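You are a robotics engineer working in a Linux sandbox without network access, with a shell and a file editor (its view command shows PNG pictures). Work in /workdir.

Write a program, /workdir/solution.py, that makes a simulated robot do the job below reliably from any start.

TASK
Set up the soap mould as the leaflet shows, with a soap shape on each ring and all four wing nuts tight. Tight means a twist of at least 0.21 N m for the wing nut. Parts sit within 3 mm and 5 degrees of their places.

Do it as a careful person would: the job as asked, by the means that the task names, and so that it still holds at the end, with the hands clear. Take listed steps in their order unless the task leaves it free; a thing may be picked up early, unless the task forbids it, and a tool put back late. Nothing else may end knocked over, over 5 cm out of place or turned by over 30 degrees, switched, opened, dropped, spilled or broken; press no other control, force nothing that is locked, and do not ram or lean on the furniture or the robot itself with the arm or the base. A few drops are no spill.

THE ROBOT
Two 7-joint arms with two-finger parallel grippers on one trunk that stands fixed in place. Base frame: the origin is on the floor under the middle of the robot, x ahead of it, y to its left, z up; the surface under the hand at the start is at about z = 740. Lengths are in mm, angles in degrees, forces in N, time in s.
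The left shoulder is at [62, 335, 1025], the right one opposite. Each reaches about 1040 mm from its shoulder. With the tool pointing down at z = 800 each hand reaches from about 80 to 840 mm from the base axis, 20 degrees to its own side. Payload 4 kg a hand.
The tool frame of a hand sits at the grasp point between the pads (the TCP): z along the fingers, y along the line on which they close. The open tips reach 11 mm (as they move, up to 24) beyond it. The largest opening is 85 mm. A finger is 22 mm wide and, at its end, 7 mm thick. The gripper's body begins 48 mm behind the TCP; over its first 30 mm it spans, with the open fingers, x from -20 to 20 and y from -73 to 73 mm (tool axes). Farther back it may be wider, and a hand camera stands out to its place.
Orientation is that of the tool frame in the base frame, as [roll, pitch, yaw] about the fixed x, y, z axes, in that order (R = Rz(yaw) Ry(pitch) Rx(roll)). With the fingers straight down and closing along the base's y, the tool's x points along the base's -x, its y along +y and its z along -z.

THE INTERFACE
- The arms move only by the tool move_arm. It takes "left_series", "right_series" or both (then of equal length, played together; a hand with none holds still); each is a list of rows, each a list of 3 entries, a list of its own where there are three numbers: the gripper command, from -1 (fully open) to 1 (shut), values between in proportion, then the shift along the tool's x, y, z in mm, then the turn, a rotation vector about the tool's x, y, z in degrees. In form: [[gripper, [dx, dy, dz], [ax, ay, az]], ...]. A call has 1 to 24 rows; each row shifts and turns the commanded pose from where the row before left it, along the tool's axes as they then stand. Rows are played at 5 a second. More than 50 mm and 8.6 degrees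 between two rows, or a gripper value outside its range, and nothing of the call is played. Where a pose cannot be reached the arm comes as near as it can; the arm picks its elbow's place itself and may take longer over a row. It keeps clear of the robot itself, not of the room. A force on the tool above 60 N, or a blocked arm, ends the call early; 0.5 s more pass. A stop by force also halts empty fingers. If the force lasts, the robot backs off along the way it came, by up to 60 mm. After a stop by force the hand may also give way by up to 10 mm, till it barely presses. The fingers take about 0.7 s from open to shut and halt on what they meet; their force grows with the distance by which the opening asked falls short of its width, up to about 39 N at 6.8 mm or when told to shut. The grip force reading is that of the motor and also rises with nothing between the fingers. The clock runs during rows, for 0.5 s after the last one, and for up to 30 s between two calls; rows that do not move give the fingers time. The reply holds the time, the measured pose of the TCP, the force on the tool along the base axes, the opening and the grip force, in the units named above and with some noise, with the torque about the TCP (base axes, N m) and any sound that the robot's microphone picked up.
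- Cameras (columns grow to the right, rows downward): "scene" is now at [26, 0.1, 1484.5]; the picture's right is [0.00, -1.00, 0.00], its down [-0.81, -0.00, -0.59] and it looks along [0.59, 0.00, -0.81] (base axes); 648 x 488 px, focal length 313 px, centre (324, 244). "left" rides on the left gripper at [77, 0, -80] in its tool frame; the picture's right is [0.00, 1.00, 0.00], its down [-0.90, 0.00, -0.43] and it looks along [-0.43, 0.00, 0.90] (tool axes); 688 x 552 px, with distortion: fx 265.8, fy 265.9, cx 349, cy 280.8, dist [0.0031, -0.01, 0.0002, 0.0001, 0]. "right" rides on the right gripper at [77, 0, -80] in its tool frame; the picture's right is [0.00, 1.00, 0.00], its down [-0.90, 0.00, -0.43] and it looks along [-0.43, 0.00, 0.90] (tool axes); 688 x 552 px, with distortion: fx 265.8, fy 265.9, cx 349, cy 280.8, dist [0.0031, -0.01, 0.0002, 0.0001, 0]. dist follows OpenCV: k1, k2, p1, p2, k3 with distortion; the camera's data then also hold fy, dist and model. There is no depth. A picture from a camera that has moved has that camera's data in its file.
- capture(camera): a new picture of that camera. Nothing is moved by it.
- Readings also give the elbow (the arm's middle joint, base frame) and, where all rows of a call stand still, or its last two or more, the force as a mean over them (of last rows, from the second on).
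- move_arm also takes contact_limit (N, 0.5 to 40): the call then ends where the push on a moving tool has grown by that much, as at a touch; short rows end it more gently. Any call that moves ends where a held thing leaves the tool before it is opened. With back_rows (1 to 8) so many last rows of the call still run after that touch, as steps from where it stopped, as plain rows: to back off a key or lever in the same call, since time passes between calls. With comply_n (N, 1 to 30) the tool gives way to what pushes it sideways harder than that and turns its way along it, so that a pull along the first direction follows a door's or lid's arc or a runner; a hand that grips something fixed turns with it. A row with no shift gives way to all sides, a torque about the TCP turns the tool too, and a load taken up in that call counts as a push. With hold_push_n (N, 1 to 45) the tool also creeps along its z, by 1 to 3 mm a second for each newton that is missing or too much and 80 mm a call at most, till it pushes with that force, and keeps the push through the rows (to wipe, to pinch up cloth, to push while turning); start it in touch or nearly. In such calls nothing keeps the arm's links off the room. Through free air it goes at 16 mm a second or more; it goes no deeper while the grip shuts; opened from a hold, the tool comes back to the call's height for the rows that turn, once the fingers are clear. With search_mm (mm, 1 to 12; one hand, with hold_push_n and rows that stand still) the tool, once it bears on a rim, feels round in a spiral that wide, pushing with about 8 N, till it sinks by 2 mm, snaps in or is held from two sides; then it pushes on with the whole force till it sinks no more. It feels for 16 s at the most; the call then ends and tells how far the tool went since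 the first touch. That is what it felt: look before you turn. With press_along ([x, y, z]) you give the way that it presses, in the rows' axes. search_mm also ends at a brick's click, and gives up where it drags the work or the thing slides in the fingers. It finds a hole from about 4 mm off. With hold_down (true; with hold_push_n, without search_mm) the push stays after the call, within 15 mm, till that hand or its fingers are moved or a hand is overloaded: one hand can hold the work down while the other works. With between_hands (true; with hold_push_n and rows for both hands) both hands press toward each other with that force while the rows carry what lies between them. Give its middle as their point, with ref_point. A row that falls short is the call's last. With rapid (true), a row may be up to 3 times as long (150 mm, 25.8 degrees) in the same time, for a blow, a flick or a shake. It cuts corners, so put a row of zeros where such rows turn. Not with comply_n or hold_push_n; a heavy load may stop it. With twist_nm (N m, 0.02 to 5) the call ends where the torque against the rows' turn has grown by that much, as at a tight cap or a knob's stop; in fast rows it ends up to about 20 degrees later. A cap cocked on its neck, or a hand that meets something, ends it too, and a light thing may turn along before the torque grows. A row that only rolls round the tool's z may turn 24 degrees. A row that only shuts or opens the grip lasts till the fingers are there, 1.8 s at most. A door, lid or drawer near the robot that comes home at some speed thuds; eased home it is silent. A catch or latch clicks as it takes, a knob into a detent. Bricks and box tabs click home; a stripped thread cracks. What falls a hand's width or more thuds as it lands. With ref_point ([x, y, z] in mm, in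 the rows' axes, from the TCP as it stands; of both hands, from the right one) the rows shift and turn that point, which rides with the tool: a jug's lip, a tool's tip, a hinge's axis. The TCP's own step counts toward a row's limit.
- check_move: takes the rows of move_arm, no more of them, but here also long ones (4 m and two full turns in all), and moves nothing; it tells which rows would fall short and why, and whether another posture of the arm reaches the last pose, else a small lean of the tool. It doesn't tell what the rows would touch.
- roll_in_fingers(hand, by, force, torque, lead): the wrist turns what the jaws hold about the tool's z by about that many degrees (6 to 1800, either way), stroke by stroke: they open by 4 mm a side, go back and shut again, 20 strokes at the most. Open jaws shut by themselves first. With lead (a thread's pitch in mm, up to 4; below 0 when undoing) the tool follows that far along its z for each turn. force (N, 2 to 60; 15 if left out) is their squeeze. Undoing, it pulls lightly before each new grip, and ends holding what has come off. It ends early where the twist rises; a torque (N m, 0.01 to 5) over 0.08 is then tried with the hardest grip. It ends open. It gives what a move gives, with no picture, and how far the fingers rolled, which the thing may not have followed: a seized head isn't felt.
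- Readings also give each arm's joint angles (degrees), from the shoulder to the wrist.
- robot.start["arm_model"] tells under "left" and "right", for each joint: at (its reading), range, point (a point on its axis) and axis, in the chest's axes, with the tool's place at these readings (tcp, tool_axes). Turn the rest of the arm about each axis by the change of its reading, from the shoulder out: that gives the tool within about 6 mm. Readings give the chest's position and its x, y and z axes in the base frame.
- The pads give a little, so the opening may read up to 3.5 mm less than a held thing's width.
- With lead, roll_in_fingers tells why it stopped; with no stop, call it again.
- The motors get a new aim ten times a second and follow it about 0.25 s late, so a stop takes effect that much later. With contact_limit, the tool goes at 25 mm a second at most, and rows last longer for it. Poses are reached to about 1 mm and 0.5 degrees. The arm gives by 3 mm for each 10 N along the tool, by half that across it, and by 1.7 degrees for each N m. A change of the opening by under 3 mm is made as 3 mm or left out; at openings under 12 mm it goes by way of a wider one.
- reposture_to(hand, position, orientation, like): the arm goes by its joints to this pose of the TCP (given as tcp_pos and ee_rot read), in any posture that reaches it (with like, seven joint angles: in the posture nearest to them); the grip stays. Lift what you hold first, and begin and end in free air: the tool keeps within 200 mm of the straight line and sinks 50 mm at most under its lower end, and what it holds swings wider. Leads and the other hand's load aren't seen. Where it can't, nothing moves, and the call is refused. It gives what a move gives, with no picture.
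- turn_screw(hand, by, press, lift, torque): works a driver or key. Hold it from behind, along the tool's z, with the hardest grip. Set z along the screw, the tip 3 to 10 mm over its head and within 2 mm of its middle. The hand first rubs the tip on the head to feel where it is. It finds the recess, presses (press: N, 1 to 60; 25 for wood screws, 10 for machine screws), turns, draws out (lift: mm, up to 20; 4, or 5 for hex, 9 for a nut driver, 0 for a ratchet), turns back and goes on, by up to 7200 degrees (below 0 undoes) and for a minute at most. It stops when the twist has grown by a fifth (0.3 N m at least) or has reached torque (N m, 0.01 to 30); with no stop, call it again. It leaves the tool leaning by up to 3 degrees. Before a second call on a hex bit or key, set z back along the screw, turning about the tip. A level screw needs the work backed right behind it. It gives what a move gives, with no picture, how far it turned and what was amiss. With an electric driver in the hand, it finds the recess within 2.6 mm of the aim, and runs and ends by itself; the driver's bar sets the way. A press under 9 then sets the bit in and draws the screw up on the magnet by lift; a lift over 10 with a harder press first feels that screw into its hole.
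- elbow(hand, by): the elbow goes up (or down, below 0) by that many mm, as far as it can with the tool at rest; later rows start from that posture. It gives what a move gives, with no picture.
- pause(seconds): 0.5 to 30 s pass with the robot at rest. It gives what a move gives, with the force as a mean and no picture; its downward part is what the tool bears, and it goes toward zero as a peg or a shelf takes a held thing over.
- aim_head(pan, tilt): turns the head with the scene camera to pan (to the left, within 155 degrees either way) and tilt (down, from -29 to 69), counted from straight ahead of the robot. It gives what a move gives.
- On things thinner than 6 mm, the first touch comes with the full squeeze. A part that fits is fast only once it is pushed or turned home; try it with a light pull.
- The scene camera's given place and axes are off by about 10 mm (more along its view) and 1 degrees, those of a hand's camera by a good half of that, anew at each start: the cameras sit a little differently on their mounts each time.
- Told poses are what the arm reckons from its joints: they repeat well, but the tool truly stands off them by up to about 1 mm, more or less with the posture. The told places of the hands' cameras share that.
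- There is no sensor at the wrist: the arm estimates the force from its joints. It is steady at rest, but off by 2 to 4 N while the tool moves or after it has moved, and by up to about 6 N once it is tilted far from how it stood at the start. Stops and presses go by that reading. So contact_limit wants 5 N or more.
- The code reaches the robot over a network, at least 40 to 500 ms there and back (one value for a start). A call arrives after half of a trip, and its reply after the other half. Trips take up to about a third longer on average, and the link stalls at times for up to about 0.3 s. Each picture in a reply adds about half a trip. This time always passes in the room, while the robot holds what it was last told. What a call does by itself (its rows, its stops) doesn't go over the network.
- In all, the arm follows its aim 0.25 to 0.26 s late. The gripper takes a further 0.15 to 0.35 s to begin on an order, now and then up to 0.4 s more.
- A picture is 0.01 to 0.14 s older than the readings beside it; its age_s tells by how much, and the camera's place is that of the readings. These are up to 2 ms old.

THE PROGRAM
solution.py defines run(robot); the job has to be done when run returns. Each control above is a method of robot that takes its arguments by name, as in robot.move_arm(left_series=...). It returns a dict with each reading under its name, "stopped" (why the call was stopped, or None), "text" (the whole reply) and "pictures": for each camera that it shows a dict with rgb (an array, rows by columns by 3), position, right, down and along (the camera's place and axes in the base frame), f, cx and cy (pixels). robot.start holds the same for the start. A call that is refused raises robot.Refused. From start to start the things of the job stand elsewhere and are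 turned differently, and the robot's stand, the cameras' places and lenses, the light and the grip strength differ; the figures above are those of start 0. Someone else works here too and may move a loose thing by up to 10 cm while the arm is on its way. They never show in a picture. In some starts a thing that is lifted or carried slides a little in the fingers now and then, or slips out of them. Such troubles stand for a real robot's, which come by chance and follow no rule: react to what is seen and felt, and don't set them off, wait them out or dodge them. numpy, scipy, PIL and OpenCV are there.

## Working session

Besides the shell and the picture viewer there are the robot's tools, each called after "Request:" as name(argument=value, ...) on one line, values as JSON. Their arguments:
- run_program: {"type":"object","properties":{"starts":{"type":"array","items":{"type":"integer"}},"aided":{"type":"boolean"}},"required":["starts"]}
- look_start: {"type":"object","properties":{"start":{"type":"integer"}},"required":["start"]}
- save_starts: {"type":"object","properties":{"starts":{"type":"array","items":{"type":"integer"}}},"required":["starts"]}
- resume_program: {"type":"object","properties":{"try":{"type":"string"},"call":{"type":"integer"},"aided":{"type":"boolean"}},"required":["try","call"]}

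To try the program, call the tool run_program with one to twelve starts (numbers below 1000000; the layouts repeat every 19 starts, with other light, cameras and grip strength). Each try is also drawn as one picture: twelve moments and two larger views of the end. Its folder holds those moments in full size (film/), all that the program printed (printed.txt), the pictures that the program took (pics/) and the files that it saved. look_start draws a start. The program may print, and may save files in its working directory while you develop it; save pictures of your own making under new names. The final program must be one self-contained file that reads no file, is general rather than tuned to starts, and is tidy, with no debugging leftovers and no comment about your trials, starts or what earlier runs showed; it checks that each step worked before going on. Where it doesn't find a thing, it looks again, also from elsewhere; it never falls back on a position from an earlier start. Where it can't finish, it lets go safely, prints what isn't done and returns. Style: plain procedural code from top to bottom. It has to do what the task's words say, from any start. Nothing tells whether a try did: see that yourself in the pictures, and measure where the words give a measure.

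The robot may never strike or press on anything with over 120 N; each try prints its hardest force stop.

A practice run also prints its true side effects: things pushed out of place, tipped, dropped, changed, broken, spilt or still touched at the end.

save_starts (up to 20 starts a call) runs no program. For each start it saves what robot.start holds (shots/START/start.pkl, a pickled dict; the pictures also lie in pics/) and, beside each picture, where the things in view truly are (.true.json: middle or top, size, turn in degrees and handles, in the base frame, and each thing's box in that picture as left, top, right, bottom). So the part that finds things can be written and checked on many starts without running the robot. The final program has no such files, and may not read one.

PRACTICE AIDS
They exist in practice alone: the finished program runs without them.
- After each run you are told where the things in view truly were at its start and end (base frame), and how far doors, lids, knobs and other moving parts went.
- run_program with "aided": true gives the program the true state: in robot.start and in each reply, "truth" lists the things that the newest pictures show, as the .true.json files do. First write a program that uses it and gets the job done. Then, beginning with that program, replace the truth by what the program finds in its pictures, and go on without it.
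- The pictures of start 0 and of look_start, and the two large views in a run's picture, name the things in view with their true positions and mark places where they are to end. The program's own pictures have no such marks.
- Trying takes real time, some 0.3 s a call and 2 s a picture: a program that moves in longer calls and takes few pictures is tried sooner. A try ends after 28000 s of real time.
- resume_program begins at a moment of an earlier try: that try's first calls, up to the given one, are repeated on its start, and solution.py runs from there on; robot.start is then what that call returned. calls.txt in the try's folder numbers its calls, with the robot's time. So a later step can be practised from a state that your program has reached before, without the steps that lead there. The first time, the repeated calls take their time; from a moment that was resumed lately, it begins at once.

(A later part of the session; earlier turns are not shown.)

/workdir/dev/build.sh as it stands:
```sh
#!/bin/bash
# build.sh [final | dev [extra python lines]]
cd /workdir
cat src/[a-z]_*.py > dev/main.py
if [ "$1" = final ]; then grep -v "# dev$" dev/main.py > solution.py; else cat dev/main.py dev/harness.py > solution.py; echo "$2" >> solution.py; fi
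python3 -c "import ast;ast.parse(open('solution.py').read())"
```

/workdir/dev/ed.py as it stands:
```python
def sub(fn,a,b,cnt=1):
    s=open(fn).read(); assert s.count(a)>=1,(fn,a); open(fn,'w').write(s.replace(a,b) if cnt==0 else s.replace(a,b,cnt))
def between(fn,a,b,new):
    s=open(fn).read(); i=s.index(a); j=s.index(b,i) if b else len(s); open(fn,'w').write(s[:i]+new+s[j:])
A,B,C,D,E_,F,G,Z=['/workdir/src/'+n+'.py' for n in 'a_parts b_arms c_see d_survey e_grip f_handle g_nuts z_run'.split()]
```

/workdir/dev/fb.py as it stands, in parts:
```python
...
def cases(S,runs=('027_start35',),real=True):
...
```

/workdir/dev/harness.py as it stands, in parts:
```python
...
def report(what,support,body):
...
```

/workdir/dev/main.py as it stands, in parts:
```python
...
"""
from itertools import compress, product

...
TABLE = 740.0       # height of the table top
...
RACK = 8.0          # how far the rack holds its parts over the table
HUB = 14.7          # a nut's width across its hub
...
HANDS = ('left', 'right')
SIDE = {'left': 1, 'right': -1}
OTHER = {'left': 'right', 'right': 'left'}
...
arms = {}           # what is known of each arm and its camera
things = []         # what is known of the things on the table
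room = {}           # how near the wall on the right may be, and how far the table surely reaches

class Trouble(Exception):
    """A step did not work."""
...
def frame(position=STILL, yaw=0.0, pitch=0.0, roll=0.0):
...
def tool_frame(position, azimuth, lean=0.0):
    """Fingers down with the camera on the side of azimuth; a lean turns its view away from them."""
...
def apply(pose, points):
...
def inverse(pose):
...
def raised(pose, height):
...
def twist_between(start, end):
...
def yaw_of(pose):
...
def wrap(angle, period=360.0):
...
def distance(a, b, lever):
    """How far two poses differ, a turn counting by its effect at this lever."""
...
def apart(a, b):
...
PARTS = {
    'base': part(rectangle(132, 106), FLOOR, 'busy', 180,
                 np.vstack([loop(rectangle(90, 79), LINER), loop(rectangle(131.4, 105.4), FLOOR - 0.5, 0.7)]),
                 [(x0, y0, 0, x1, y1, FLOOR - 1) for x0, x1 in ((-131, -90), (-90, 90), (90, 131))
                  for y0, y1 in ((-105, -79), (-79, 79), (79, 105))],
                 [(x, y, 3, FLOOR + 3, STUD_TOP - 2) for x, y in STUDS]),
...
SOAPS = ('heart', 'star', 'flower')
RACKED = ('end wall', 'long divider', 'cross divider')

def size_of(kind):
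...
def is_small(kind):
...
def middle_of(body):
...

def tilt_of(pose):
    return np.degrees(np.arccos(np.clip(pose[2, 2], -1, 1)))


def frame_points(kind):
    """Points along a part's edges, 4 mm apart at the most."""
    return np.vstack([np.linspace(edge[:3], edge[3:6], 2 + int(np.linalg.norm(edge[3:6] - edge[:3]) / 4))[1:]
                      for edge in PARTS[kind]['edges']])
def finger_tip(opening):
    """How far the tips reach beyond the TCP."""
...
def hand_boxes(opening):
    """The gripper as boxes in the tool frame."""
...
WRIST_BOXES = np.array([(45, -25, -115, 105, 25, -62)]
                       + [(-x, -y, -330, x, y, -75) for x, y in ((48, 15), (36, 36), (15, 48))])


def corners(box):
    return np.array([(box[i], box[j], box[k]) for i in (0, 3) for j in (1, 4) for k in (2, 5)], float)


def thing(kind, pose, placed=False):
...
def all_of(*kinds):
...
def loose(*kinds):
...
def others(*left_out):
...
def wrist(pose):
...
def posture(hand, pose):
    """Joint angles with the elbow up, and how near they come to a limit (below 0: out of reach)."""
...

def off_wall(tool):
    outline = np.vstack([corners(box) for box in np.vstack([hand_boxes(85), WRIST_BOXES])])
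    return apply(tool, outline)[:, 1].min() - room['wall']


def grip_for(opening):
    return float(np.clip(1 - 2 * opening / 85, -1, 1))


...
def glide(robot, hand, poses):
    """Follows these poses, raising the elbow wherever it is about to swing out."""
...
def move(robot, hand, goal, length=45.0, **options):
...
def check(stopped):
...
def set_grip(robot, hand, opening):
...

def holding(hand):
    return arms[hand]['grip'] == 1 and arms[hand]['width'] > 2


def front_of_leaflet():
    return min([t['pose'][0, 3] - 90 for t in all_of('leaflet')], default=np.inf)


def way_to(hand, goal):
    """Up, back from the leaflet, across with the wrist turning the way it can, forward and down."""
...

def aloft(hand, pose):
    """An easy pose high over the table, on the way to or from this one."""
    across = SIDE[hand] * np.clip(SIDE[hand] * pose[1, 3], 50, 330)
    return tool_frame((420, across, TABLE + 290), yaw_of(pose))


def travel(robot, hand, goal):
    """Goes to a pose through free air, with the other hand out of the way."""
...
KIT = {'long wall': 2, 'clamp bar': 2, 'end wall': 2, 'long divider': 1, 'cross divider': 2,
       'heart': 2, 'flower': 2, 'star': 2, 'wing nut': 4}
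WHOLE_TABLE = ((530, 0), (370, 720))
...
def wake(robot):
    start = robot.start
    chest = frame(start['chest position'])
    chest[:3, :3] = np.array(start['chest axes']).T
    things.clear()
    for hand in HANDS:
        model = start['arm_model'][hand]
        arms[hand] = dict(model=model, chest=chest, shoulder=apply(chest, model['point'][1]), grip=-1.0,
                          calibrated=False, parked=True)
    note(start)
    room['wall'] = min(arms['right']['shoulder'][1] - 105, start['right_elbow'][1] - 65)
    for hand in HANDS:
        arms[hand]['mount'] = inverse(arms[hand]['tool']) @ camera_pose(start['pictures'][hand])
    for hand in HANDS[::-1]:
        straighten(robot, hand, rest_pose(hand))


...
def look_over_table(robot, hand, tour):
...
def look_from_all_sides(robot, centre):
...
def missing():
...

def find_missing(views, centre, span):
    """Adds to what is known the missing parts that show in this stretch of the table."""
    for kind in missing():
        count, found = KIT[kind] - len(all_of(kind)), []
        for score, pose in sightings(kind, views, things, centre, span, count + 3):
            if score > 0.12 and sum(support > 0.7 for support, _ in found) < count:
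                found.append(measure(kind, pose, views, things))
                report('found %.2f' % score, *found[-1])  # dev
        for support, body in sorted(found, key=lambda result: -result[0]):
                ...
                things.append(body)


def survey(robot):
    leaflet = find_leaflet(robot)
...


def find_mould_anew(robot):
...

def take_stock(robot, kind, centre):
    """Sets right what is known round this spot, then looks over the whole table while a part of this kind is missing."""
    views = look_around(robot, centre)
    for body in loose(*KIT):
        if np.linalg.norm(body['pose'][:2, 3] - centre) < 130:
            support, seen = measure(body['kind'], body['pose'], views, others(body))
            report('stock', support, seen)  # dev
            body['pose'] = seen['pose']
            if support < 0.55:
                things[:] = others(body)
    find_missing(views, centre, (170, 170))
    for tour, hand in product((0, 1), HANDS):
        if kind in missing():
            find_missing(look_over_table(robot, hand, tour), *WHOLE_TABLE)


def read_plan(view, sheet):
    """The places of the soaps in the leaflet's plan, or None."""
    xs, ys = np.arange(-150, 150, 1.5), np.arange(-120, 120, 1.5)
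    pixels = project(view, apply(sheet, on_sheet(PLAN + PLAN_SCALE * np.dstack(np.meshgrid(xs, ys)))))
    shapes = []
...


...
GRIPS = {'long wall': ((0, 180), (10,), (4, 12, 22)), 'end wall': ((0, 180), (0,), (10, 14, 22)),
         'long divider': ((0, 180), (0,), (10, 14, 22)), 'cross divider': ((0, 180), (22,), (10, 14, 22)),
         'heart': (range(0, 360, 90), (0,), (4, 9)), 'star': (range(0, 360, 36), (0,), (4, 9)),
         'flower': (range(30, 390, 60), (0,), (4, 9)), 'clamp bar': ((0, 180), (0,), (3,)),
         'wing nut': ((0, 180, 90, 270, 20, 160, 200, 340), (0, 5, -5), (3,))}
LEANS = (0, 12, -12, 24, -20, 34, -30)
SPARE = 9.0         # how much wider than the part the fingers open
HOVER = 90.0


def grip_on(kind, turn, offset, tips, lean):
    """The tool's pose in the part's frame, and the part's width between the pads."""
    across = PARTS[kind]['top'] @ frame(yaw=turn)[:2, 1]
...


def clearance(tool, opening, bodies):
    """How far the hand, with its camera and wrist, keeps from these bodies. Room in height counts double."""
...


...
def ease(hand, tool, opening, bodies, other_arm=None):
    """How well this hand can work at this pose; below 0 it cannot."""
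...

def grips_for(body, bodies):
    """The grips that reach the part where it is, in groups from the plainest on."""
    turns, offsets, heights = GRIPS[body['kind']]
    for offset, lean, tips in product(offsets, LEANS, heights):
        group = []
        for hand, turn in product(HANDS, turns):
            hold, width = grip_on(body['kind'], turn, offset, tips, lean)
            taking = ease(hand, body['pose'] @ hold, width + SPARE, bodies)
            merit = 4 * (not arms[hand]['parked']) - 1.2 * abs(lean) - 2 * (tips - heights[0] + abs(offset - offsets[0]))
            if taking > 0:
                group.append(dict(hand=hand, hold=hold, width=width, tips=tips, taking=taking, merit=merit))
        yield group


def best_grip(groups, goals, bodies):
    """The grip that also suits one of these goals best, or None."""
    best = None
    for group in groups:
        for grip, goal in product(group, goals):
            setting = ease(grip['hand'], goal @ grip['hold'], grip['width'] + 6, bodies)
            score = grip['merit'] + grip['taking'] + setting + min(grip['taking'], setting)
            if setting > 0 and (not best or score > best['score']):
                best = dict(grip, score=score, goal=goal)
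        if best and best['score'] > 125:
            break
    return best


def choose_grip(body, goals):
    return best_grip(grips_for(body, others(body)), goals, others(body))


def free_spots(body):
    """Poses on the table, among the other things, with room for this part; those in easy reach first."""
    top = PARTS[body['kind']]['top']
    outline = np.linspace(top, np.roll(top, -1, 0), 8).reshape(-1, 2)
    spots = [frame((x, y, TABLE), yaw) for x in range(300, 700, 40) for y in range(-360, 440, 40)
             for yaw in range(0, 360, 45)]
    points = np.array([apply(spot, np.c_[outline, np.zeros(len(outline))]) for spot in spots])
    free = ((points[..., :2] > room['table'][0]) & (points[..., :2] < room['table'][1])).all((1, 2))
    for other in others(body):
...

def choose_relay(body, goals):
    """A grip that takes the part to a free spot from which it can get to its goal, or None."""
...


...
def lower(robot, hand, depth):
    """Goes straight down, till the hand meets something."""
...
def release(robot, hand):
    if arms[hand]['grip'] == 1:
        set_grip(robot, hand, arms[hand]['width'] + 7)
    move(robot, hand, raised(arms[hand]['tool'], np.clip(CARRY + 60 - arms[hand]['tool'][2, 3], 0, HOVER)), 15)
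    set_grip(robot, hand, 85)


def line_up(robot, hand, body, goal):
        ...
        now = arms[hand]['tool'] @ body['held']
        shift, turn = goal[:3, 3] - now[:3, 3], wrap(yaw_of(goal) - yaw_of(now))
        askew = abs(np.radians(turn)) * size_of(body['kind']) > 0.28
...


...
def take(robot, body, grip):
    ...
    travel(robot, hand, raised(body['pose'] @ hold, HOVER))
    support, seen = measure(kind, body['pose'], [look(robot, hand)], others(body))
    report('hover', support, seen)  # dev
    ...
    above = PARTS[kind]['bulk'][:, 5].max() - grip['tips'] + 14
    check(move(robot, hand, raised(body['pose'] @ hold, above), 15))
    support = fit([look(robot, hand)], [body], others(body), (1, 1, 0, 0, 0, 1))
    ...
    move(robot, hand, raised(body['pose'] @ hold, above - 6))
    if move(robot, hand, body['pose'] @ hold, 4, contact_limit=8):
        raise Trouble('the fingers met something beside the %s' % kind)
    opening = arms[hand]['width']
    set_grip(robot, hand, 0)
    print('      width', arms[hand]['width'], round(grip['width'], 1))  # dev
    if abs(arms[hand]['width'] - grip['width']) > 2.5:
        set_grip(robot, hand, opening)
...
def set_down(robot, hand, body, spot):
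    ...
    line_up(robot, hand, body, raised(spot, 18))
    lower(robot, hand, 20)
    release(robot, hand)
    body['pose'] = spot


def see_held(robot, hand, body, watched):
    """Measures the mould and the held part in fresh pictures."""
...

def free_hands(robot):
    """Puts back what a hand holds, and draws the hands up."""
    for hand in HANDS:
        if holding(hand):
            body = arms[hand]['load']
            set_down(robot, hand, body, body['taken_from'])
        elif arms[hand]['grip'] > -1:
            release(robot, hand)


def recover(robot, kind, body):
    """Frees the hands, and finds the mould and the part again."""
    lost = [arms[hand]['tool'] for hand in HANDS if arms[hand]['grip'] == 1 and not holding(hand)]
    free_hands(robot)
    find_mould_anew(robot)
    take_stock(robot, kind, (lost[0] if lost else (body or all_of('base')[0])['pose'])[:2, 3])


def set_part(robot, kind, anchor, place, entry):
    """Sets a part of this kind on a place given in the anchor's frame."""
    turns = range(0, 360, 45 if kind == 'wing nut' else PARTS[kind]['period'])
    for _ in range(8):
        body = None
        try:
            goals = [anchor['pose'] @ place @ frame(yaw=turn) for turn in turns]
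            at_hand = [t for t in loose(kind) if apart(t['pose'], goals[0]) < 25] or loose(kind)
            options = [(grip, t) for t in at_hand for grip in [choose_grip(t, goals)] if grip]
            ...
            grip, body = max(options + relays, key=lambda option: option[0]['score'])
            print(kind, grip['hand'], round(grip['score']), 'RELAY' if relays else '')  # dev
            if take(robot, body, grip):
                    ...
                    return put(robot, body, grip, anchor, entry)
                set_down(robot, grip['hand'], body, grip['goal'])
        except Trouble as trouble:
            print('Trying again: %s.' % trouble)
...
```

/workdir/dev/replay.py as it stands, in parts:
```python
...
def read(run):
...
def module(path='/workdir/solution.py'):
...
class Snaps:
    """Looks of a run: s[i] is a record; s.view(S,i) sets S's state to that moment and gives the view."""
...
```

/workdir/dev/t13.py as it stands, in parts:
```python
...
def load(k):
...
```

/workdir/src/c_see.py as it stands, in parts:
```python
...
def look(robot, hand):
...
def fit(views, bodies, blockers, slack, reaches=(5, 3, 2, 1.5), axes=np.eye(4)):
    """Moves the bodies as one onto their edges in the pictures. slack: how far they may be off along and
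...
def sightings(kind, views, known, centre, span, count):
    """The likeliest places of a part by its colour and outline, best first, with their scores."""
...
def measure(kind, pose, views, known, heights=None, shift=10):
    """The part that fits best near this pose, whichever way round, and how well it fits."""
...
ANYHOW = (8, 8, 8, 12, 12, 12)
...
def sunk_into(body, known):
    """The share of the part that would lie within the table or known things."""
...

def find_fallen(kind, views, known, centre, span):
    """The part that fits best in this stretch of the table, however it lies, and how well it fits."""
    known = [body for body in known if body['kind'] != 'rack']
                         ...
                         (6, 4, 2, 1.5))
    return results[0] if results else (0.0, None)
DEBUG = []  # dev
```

```bash
cd /workdir; cat > /tmp/e8.py <<'E'
exec(open('/workdir/dev/ed.py').read())
# ---- parts
sub(A,"room = {} ","last_seen = {}      # for each kind, the last pose of a part that is no longer where it was\nroom = {} ")
sub(A,'''def tilt_of(pose):
    return np.degrees(np.arccos(np.clip(pose[2, 2], -1, 1)))
''','''def tilt_of(pose):
    return np.degrees(np.arccos(np.clip(pose[2, 2], -1, 1)))


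def has_fallen(body):
    return tilt_of(body['pose']) > 4
''')
sub(A,'''def corners(box):''','''PARTS['hand'] = dict(bulk=np.vstack([hand_boxes(50), WRIST_BOXES]))


def corners(box):''')
sub(A,"(15, 48))])\n\n\nPARTS['hand']","(15, 48))])\nPARTS['hand']")
sub(A,"RACKED = (","SAME_UPSIDE_DOWN = SOAPS + ('long wall', 'end wall', 'clamp bar')\nRACKED = (")
open(A,'a').write('''def forget(body):
    last_seen[body['kind']] = body['pose']
    things[:] = others(body)


''')
# ---- arms
between(B,'def off_wall(','def grip_for(','''def hand_corners(tool, opening):
    return apply(tool, np.vstack([corners(box) for box in np.vstack([hand_boxes(opening), WRIST_BOXES])]))


def off_wall(tool):
    return hand_corners(tool, 85)[:, 1].min() - room['wall']


def off_table(tool, opening):
    return hand_corners(tool, opening)[:, 2].min() - TABLE


''')
between(B,'def holding(','def front_of','')
sub(B,'''def aloft(''','''def backed(tool, way):
    return tool @ frame((0, 0, -way))


def aloft(''')
# ---- seeing
sub(C,"    return results[0] if results else (0.0, None)\n",'''    return [(support, righted(body)) for support, body in results[:1]]
''')
sub(C,'''    """The part that fits best in this stretch of the table, however it lies, and how well it fits."""''',
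'''    """The part that fits best in this stretch of the table, however it lies, with how well it fits; none or one."""''')
sub(C,'def find_fallen(','''def righted(body):
    """The same part, counted as standing if it does, and else as the least way round from how it was last seen."""
    kind, poses = body['kind'], [body['pose']]
    if kind in SAME_UPSIDE_DOWN:
        poses.append(body['pose'] @ frame((0, 0, PARTS[kind]['height']), pitch=180))
    pose = min(poses, key=tilt_of)
    if tilt_of(pose) < 6:
        return thing(kind, frame(pose[:3, 3], yaw_of(pose)))
    if tilt_of(pose) > 45:
        pose = max(poses, key=lambda pose: pose[:3, 0] @ last_seen.get(kind, pose)[:3, 0])
    return thing(kind, pose)


def find_fallen(''')
# ---- survey
sub(D,"    things.clear()\n","    things.clear()\n    last_seen.clear()\n")
sub(D,"calibrated=False, parked=True)","calibrated=False, parked=True, load=None)")
between(D,'def find_missing(','def survey(','''def find_missing(views, centre, span, wanted=None):
    """Adds to what is known the missing parts that show in this stretch of the table: all that
    stand on it, and those of the wanted kind however they lie."""
    for kind in missing():
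        count, found = KIT[kind] - len(all_of(kind)), []
        for score, pose in sightings(kind, views, things, centre, span, count + 3):
            if score > 0.12 and sum(support > 0.7 for support, _ in found) < count:
                found.append(measure(kind, pose, views, things))
                report('found %.2f' % score, *found[-1])  # dev
        if kind == wanted and sum(support > 0.85 for support, _ in found) < count:
            found += [(support - 0.03, body) for support, body in find_fallen(kind, views, things, centre, span)]
            [report('fallen', *f) for f in found[-1:]]  # dev
        for support, body in sorted(found, key=lambda result: -result[0]):
            if support > 0.55 and kind in missing() and all(sunk_into(body, [t]) < 0.1 for t in all_of(kind)):
                things.append(body)


''')
between(D,'def take_stock(','def read_plan(','''def take_stock(robot, kind, centre):
    """Sets right what is known round this spot, then looks over the whole table while a part of this kind is missing."""
    views = look_from_all_sides(robot, centre)
    for body in loose(*KIT):
        if np.linalg.norm(body['pose'][:2, 3] - centre) < 110 + size_of(body['kind']):
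            if has_fallen(body):
                support, seen = fit(views, [body], others(body), ANYHOW), body
            else:
                support, seen = measure(body['kind'], body['pose'], views, others(body))
            report('stock', support, seen)  # dev
            if support < 0.6:
                forget(body)
            body['pose'] = seen['pose']
    find_missing(views, centre, (200, 200), kind)
    for tour, hand in product((0, 1), HANDS):
        if kind in missing():
            find_missing(look_over_table(robot, hand, tour), *WHOLE_TABLE, kind)


''')
# ---- grips
between(E_,'def grip_on(','def clearance(','''def pinch(offset, across, tips, lean):
    """The tool's pose for closing along y on what spans these values, with its tips this high."""
    slant, reach = np.radians(lean), finger_tip(np.ptp(across))
    position = (offset - (reach - 12) * np.sin(slant), (across.max() + across.min()) / 2,
                tips + reach * np.cos(slant) + 11 * abs(np.sin(slant)))
    return tool_frame(position, 0, lean)


def grip_on(kind, turn, offset, tips, lean):
    """How a standing part is gripped: the tool's pose in its frame, its width between
    the pads, how far that may differ, and how far under its top the tips reach."""
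    across = PARTS[kind]['top'] @ frame(yaw=turn)[:2, 1]
    if kind == 'wing nut' and abs(wrap(turn, 180)) < 30:
        across = np.array([-HUB, HUB]) / 2
    return dict(hold=frame(yaw=turn) @ pinch(offset, across, tips, lean), width=np.ptp(across), tolerance=2.5,
                depth=PARTS[kind]['bulk'][:, 5].max() - tips, laid=np.eye(4))


''')
between(E_,'def grips_for(','def choose_grip(','''def grips_for(body, bodies):
    """The grips that reach a standing part where it is, in groups from the plainest on."""
    turns, offsets, heights = GRIPS[body['kind']]
    for offset, lean, tips in product(offsets, LEANS, () if has_fallen(body) else heights):
        group = []
        for hand, turn in product(HANDS, turns):
            grip = grip_on(body['kind'], turn, offset, tips, lean)
            taking = ease(hand, body['pose'] @ grip['hold'], grip['width'] + SPARE, bodies)
            oddness = 1.2 * abs(lean) + 2 * (tips - heights[0] + abs(offset - offsets[0]))
            if taking > 0:
                group.append(dict(grip, hand=hand, taking=taking, merit=4 * (not arms[hand]['parked']) - oddness))
        yield group


def level_grip(body, azimuth, offset, tips, lean):
    """A grip with the fingers closing level on a part that lies anyhow, or None if the pads would miss it.
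    laid: its pose over a spot once the hand has turned it as near to standing as it can."""
    stance, outline = frame(middle_of(body), azimuth), frame_points(body['kind'])
    lying = inverse(stance) @ body['pose']
    points = apply(lying, outline)
    section = points[np.abs(points[:, 0] - offset) < 20]
    if not len(section):
        return None
    tool, width = pinch(offset, section[:, 1], section[:, 2].min() + tips, lean), np.ptp(section[:, 1])
    along, across, deep = apply(inverse(tool), section).T
    touched = across[(np.abs(along) < 10) & (deep < finger_tip(width) - 1.5)]
    if not len(touched) or np.ptp(touched) < 0.85 * width or off_table(stance @ tool, width) < 0:
        return None
    if is_small(body['kind']):
        pitch = -np.degrees(np.arctan2(lying[0, 2], lying[2, 2]))
    else:
        pitch = wrap(np.degrees(np.arctan2(lying[2, 0], lying[0, 0])), 180)
    for pitch in (pitch, pitch + 180, 0) if body['kind'] in SAME_UPSIDE_DOWN else (pitch, 0):
        laid = frame(pitch=pitch) @ lying
        laid = raised(laid, -apply(laid, outline)[:, 2].min())
        if off_table(raised(laid @ inverse(lying) @ tool, TABLE + 3), width) > 0:
            break
    return dict(hold=inverse(lying) @ tool, width=width, tolerance=width - 2, laid=laid,
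                depth=np.ptp(section[:, 2]) - tips)


def level_grips(body, bodies):
    """The level grips that reach the part, each as deep as it can be, the best first."""
    small, grips = is_small(body['kind']), []
    axis = body['pose'][:3, 2 if small else 0]
    turns = range(0, 360, 15 if small and not has_fallen(body) else 180)
    offsets = (0, 4, -4, 8, -8) if small else (0, 25, -25, 45, -45, 70, -70)
    for turn, offset, lean in product(turns, offsets[:1 if len(turns) > 2 else None], LEANS + (-36, 48, 60)):
        for tips in (-6, -2, 0.5, 1.5, 4, 10, 18):
            grip = level_grip(body, np.degrees(np.arctan2(axis[1], axis[0])) + turn, offset, tips, lean)
            if grip and clearance(body['pose'] @ grip['hold'], grip['width'] + SPARE, bodies) > 0.5:
                upright = abs(grip['laid'][2, 2]) if small else 0
                merit = 150 * upright - 0.7 * abs(lean) - 0.1 * abs(offset) - max(tips, 0)
                grips += [dict(grip, hand=hand, taking=taking, merit=merit) for hand in HANDS
                          for taking in [ease(hand, body['pose'] @ grip['hold'], grip['width'] + SPARE, bodies)]
                          if taking > 0]
                break
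    return sorted(grips, key=lambda grip: -grip['merit'] - grip['taking'])


def best_grip(groups, goals, bodies):
    """The grip that also suits one of these goals best, or None."""
    best = None
    for group in groups:
        for grip, goal in product(group, goals):
            setting = ease(grip['hand'], goal @ grip['laid'] @ grip['hold'], grip['width'] + 6, bodies)
            score = grip['merit'] + grip['taking'] + setting + min(grip['taking'], setting)
            if setting > 0 and (not best or score > best['score']):
                best = dict(grip, score=score, goal=goal @ grip['laid'])
        if best and best['score'] > 125:
            break
    return best


''')
between(E_,'def choose_relay(',None,'''def best_relay(body, groups, goals):
    """One of these grips with a free spot from which the part can get to its goal, or None."""
    for spot in free_spots(body)[:240:3] if any(groups) else ():
        grip = best_grip(groups, [spot], others(body))
        onward = grip and best_grip(grips_for(dict(body, pose=spot), others(body)), goals, others(body))
        if onward and onward['score'] > 60:
            return grip


def meeting_for(body, grip):
    """How the other hand can take by its faces a plate that is held by its edges, and where in the air; or None."""
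    giver, taker, options = grip['hand'], OTHER[grip['hand']], []
    for turn, offset in product((0, 180), (0, 20, -20)):
        second = grip_on(body['kind'], turn, offset, 10, 0)
        gap = clearance(second['hold'], second['width'] + MEETING_SPARE, [thing('hand', grip['hold'])])
        for yaw, roll in product((0, 20, -20, 180, 160, 200), (45, -45)) if gap > 12 else ():
            meeting = frame(MEETING, yaw, roll=roll)
            tools = [(hand, backed(meeting @ hold, way)) for hand, hold in ((giver, grip['hold']), (taker, second['hold']))
                     for way in (0, MEETING_WAY)]
            if all(SIDE[hand] * wrist(tool)[1] > 100 for hand, tool in tools):
                margin = min(posture(hand, tool)[1] for hand, tool in tools)
                merit = min(margin, 35) + min(gap, 25) - 0.2 * abs(offset) - 0.2 * abs(wrap(yaw, 180))
                if margin > 8:
                    options.append(dict(second, hand=taker, meeting=meeting, taking=50, merit=merit))
    return max(options, key=lambda option: option['merit'], default=None)


def choose_relay(body, goals):
    """A grip that takes the part to a free spot, standing if that can be; or None. A plate that
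    lies on its side is handed over on the way."""
    relay = best_relay(body, list(grips_for(body, others(body))), goals)
    if relay:
        return relay
    grips = level_grips(body, others(body))
    for grip in grips[:30] if not is_small(body['kind']) and 55 < tilt_of(body['pose']) < 125 else ():
        second = meeting_for(body, grip)
        second = second and best_relay(body, [[second]], goals)
        if second:
            return dict(grip, score=grip['taking'], second=second)
    return best_relay(body, [grips[:12]], goals)
''')
sub(E_,"HOVER = 90.0\n","""HOVER = 90.0
MEETING = (480, 0, TABLE + 240)     # where one hand gives a plate to the other
MEETING_WAY = 120.0                 # how far the hands come and go along their fingers there
MEETING_SPARE = 34.0
""")
# ---- handling
sub(F,'''    if arms[hand]['grip'] == 1:
        set_grip(robot, hand, arms[hand]['width'] + 7)
''','''    arms[hand]['load'] = None
    if arms[hand]['grip'] == 1:
        set_grip(robot, hand, arms[hand]['width'] + 7)
''')
sub(F,"shift, turn = goal[:3, 3] - now[:3, 3], wrap(yaw_of(goal) - yaw_of(now))","shift, turn = goal[:3, 3] - now[:3, 3], np.degrees(twist_between(now, goal)[5])")
between(F,"    support, seen = measure(kind, body['pose'], [look(robot, hand)], others(body))","    check(move(robot, hand, raised(body['pose'] @ hold, above), 15))",
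'''    if not has_fallen(body):
        support, seen = measure(kind, body['pose'], [look(robot, hand)], others(body))
        report('hover', support, seen)  # dev
        if support < 0.5:
            raise Trouble('the %s is not where it was' % kind)
        change, body['pose'] = distance(body['pose'], seen['pose'], 60), seen['pose']
        if change > 8:
            return False
    arms[hand]['grip'], above = grip_for(grip['width'] + SPARE), grip['depth'] + 14
''')
sub(F,'''    if move(robot, hand, body['pose'] @ hold, 4, contact_limit=8):
        raise''','''    move(robot, hand, body['pose'] @ hold, 4, contact_limit=8)
    if distance(arms[hand]['tool'], body['pose'] @ hold, 0) > 3:
        raise''')
sub(F,"grip['width']) > 2.5:","grip['width']) > grip['tolerance']:")
sub(F,'''def see_held(''','''def hand_over(robot, body, second):
    """Passes a plate that one hand holds by its edges to the other, which takes it by its faces."""
    taker, giver = second['hand'], OTHER[second['hand']]
    travel(robot, giver, second['meeting'] @ inverse(body['held']))
    body['pose'] = arms[giver]['tool'] @ body['held']
    arms[taker].update(parked=False, grip=grip_for(second['width'] + MEETING_SPARE))
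    check(glide(robot, taker, way_to(taker, backed(body['pose'] @ second['hold'], MEETING_WAY))))
    support = fit([look(robot, hand) for hand in HANDS], [body], [], ANYHOW, (20, 12, 8, 5, 3, 2, 1.5))
    report('meeting', support, body)  # dev
    if support < 0.4:
        raise Trouble('the %s is not to be seen in the fingers' % body['kind'])
    tool, opening = body['pose'] @ second['hold'], arms[taker]['width']
    check(move(robot, taker, backed(tool, 50), 15))
    stopped = move(robot, taker, tool, 4, contact_limit=8)
    if not stopped:
        set_grip(robot, taker, 0)
    print('      taker', stopped, arms[taker]['width'], arms[taker]['force'], arms[giver]['force'])  # dev
    taken = not stopped and 2 < arms[taker]['width'] < second['width'] + 6
    leaver = giver if taken else taker
    set_grip(robot, leaver, 70 if taken else opening)
    move(robot, leaver, backed(arms[leaver]['tool'], MEETING_WAY), 15)
    set_grip(robot, leaver, 85)
    if not taken:
        raise Trouble('the %s cannot be handed over' % body['kind'])
    body.update(held=inverse(second['hold']), taken_from=second['goal'])
    arms[giver]['load'], arms[taker]['load'] = None, body


def relay(robot, body, grip):
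    """Brings the held part to a free spot, and sees how it lies there."""
    if 'second' in grip:
        grip = grip['second']
        hand_over(robot, body, grip)
    set_down(robot, grip['hand'], body, grip['goal'])
    forget(body)
    take_stock(robot, body['kind'], middle_of(body)[:2])


def see_held(''')
sub(F,"    lower(robot, hand, 20)\n    release(robot, hand)\n","    lower(robot, hand, 24)\n    release(robot, hand)\n")
between(F,'def free_hands(','def set_part(','''def free_hands(robot):
    """Puts back what a hand holds, notes where it has lost something, and draws the hands up."""
    for hand in HANDS:
        body = arms[hand]['load']
        if body and arms[hand]['width'] < 2:
            body['pose'] = arms[hand]['tool'] @ body['held']
            forget(body)
        if body and arms[hand]['width'] >= 2:
            set_down(robot, hand, body, body['taken_from'])
        elif arms[hand]['grip'] > -1:
            release(robot, hand)


def recover(robot, kind, body):
    """Frees the hands, and finds the mould and the part again."""
    for _ in range(2):
        with suppress(Trouble):
            free_hands(robot)
    find_mould_anew(robot)
    pose = body['pose'] if body else last_seen.get(kind, all_of('base')[0]['pose'])
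    take_stock(robot, kind, pose[:2, 3])


''')
sub(A,"from itertools import","from contextlib import suppress\nfrom itertools import")
sub(F,"    for _ in range(8):\n        body = None","    for _ in range(10):\n        body = None")
sub(F,"[t for t in loose(kind) if apart(t['pose'], goals[0]) < 25] or loose(kind)","[t for t in loose(kind) if has_fallen(t) or t['pose'][2, 3] > TABLE + RACK + 4] or loose(kind)")
sub(F,"                set_down(robot, grip['hand'], body, grip['goal'])\n","                relay(robot, body, grip)\n")
sub(F,"'RELAY' if relays else '')","'RELAY' if relays else '', 'HANDOVER' * ('second' in grip))")
E
python3 /tmp/e8.py; dev/build.sh dev "VERBOSE=True"; grep -n "holding\|\['tips'\]" src/*.py; cat > /tmp/x10.py <<'E'
import sys; sys.path.insert(0,'/workdir/dev')
from fb import *
import copy
S=module(); found=[]; last=None; out=[]
for run,kind,c,vs,tr in cases(S):
    if run!=last: found=[]
    last=run
    S.things.extend(found)
    s,b=S.find_fallen(kind,vs,S.things,c,np.array([220,220]))[0]
    found.append(b); S.things.append(b)
    out.append(copy.deepcopy((run,kind,S.things,S.arms,S.room)))
pickle.dump(out,open('/workdir/dev/fallen.pkl','wb'))
E
OMP_NUM_THREADS=1 python3 /tmp/x10.py
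```

```text
(no output)
```

```bash
cd /workdir; cat > dev/t16.py <<'E'
import sys; sys.path.insert(0,'/workdir/dev')
from fb import *
S=module()
D=pickle.load(open('/workdir/dev/fallen.pkl','rb'))
sn=Snaps('026_start18'); r=sn.R[-1]; t=r['things']; t.sort(key=lambda b:b['kind']=='wing nut' and not b['placed']); D.append(('026_18','wing nut',t,r['arms'],r['room']))
def goals_for(kind):
    base=S.all_of('base')[0]['pose']; F=S.frame
    place={'long wall':F((0,-90,18)),'end wall':F((97,0,18),90),'long divider':F((0,0,18.3)),'cross divider':F((31,0,18.3),90),'clamp bar':F((112,0,58),90),'wing nut':F((112,90,76))}.get(kind,F((0,41,18.3)))
    if kind=='wing nut': place=F((-112,90,76))
    return [base@place@F(yaw=t) for t in range(0,360,45 if kind=='wing nut' else S.PARTS[kind]['period'])]
if __name__=='__main__':
  for run,kind,things,arms,room in D:
    S.things[:]=things; S.arms.update(arms); S.room.update(room); b=things[-1]
    t0=time.time(); goals=goals_for(kind)
    g=S.choose_grip(b,goals); how='direct'
    n=len(S.free_spots(b))
    if not g: g=S.choose_relay(b,goals); how='relay'
    txt='NONE, %d level grips'%len(S.level_grips(b,S.others(b))) if not g else ''
    if g:
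        tool=b['pose']@g['hold']; e=g.get('second',g)
        txt='%s %s score %.0f width %.1f lean %.0f tips z %.1f offset %.0f -> %s tilt %.0f'%(how,g['hand'],g['score'],g['width'],S.tilt_of(tool@np.diag([1,-1,-1,1.])),S.off_table(tool,g['width']),g['hold'][0,3],e['goal'][:3,3].round(),S.tilt_of(e['goal']))
        if 'second' in g: txt+=' HANDOVER merit %.0f'%e['merit']
    print(kind,'tilt %.0f'%S.tilt_of(b['pose']),'spots',n,'%.0fs'%(time.time()-t0),txt,flush=True)
E
OMP_NUM_THREADS=1 python3 dev/t16.py
```

```text
long wall tilt 0 spots 0 0s direct right score 157 width 20.0 lean 0 tips z 22.1 offset 10 -> [ 510. -164.  758.] tilt 0
end wall tilt 103 spots 68 5s relay left score 49 width 41.6 lean 0 tips z 2.9 offset -44 -> [ 660. -200.  740.] tilt 0 HANDOVER merit 54
wing nut tilt 0 spots 124 1s direct left score 157 width 32.6 lean 0 tips z 20.7 offset 0 -> [589. -18. 816.] tilt 0
heart tilt 90 spots 115 3s relay right score 153 width 30.7 lean 0 tips z 0.7 offset 7 -> [420. -52. 751.] tilt 90
end wall tilt 71 spots 2 3s relay right score 51 width 41.5 lean 12 tips z 0.1 offset 46 -> [660. 400. 740.] tilt 0 HANDOVER merit 25
cross divider tilt 128 spots 4 2s relay right score 153 width 33.2 lean 0 tips z 3.0 offset 0 -> [ 658. -264.  777.] tilt 128
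star tilt 0 spots 60 1s direct right score 153 width 30.9 lean 0 tips z 3.0 offset 0 -> [495.  60. 758.] tilt 0
wing nut tilt 90 spots 86 3s relay left score 152 width 32.4 lean 0 tips z 0.7 offset -5 -> [660.  -4. 748.] tilt 90
flower tilt 45 spots 50 5s relay right score 212 width 33.0 lean 48 tips z 18.2 offset -4 -> [ 620. -280.  740.] tilt 0
clamp bar tilt 0 spots 0 0s direct left score 157 width 32.0 lean 0 tips z 2.5 offset 0 -> [399. 131. 798.] tilt 0
long wall tilt 111 spots 0 12s NONE, 70 level grips
end wall tilt 90 spots 0 11s NONE, 179 level grips
long wall tilt 17 spots 0 8s NONE, 19 level grips
wing nut tilt 0 spots 412 15s relay left score 214 width 32.0 lean 36 tips z 0.5 offset 2 -> [460. 160. 740.] tilt 0
```

```bash
cd /workdir; ls; ls dev src; wc -l src/*.py; cat dev/build.sh
```

```text
dev
pics
runs
shots
solution.py
src
start0
dev:
b1.py
b2.py
build.sh
cam0.py
caps.py
cmd.py
dims.py
dims2.py
drop1.py
ed.py
exp1.py
exp2.py
expo.py
fallen.pkl
fb.py
g.png
g2.png
grid.py
harness.py
joints.py
jumps.py
lib0.py
lib1.py
m1.png
m2.png
main.py
mont.py
replay.py
slides.py
snap.py
src_026
state.py
surveys.pkl
t1.py
t10.py
t11.py
t12.py
t13.py
t14.py
t15.py
t16.py
t2.py
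t3.py
t4.py
t5.py
t6.py
t7.py
t8.py
t9.py

src:
a_parts.py
b_arms.py
c_see.py
d_survey.py
e_grip.py
f_handle.py
g_nuts.py
z_run.py
  302 src/a_parts.py
  251 src/b_arms.py
  443 src/c_see.py
  252 src/d_survey.py
  204 src/e_grip.py
  338 src/f_handle.py
  101 src/g_nuts.py
   68 src/z_run.py
 1959 total
#!/bin/bash
# build.sh [final | dev [extra python lines]]
cd /workdir
cat src/[a-z]_*.py > dev/main.py
if [ "$1" = final ]; then grep -v "# dev$" dev/main.py > solution.py; else cat dev/main.py dev/harness.py > solution.py; echo "$2" >> solution.py; fi
python3 -c "import ast;ast.parse(open('solution.py').read())"
```

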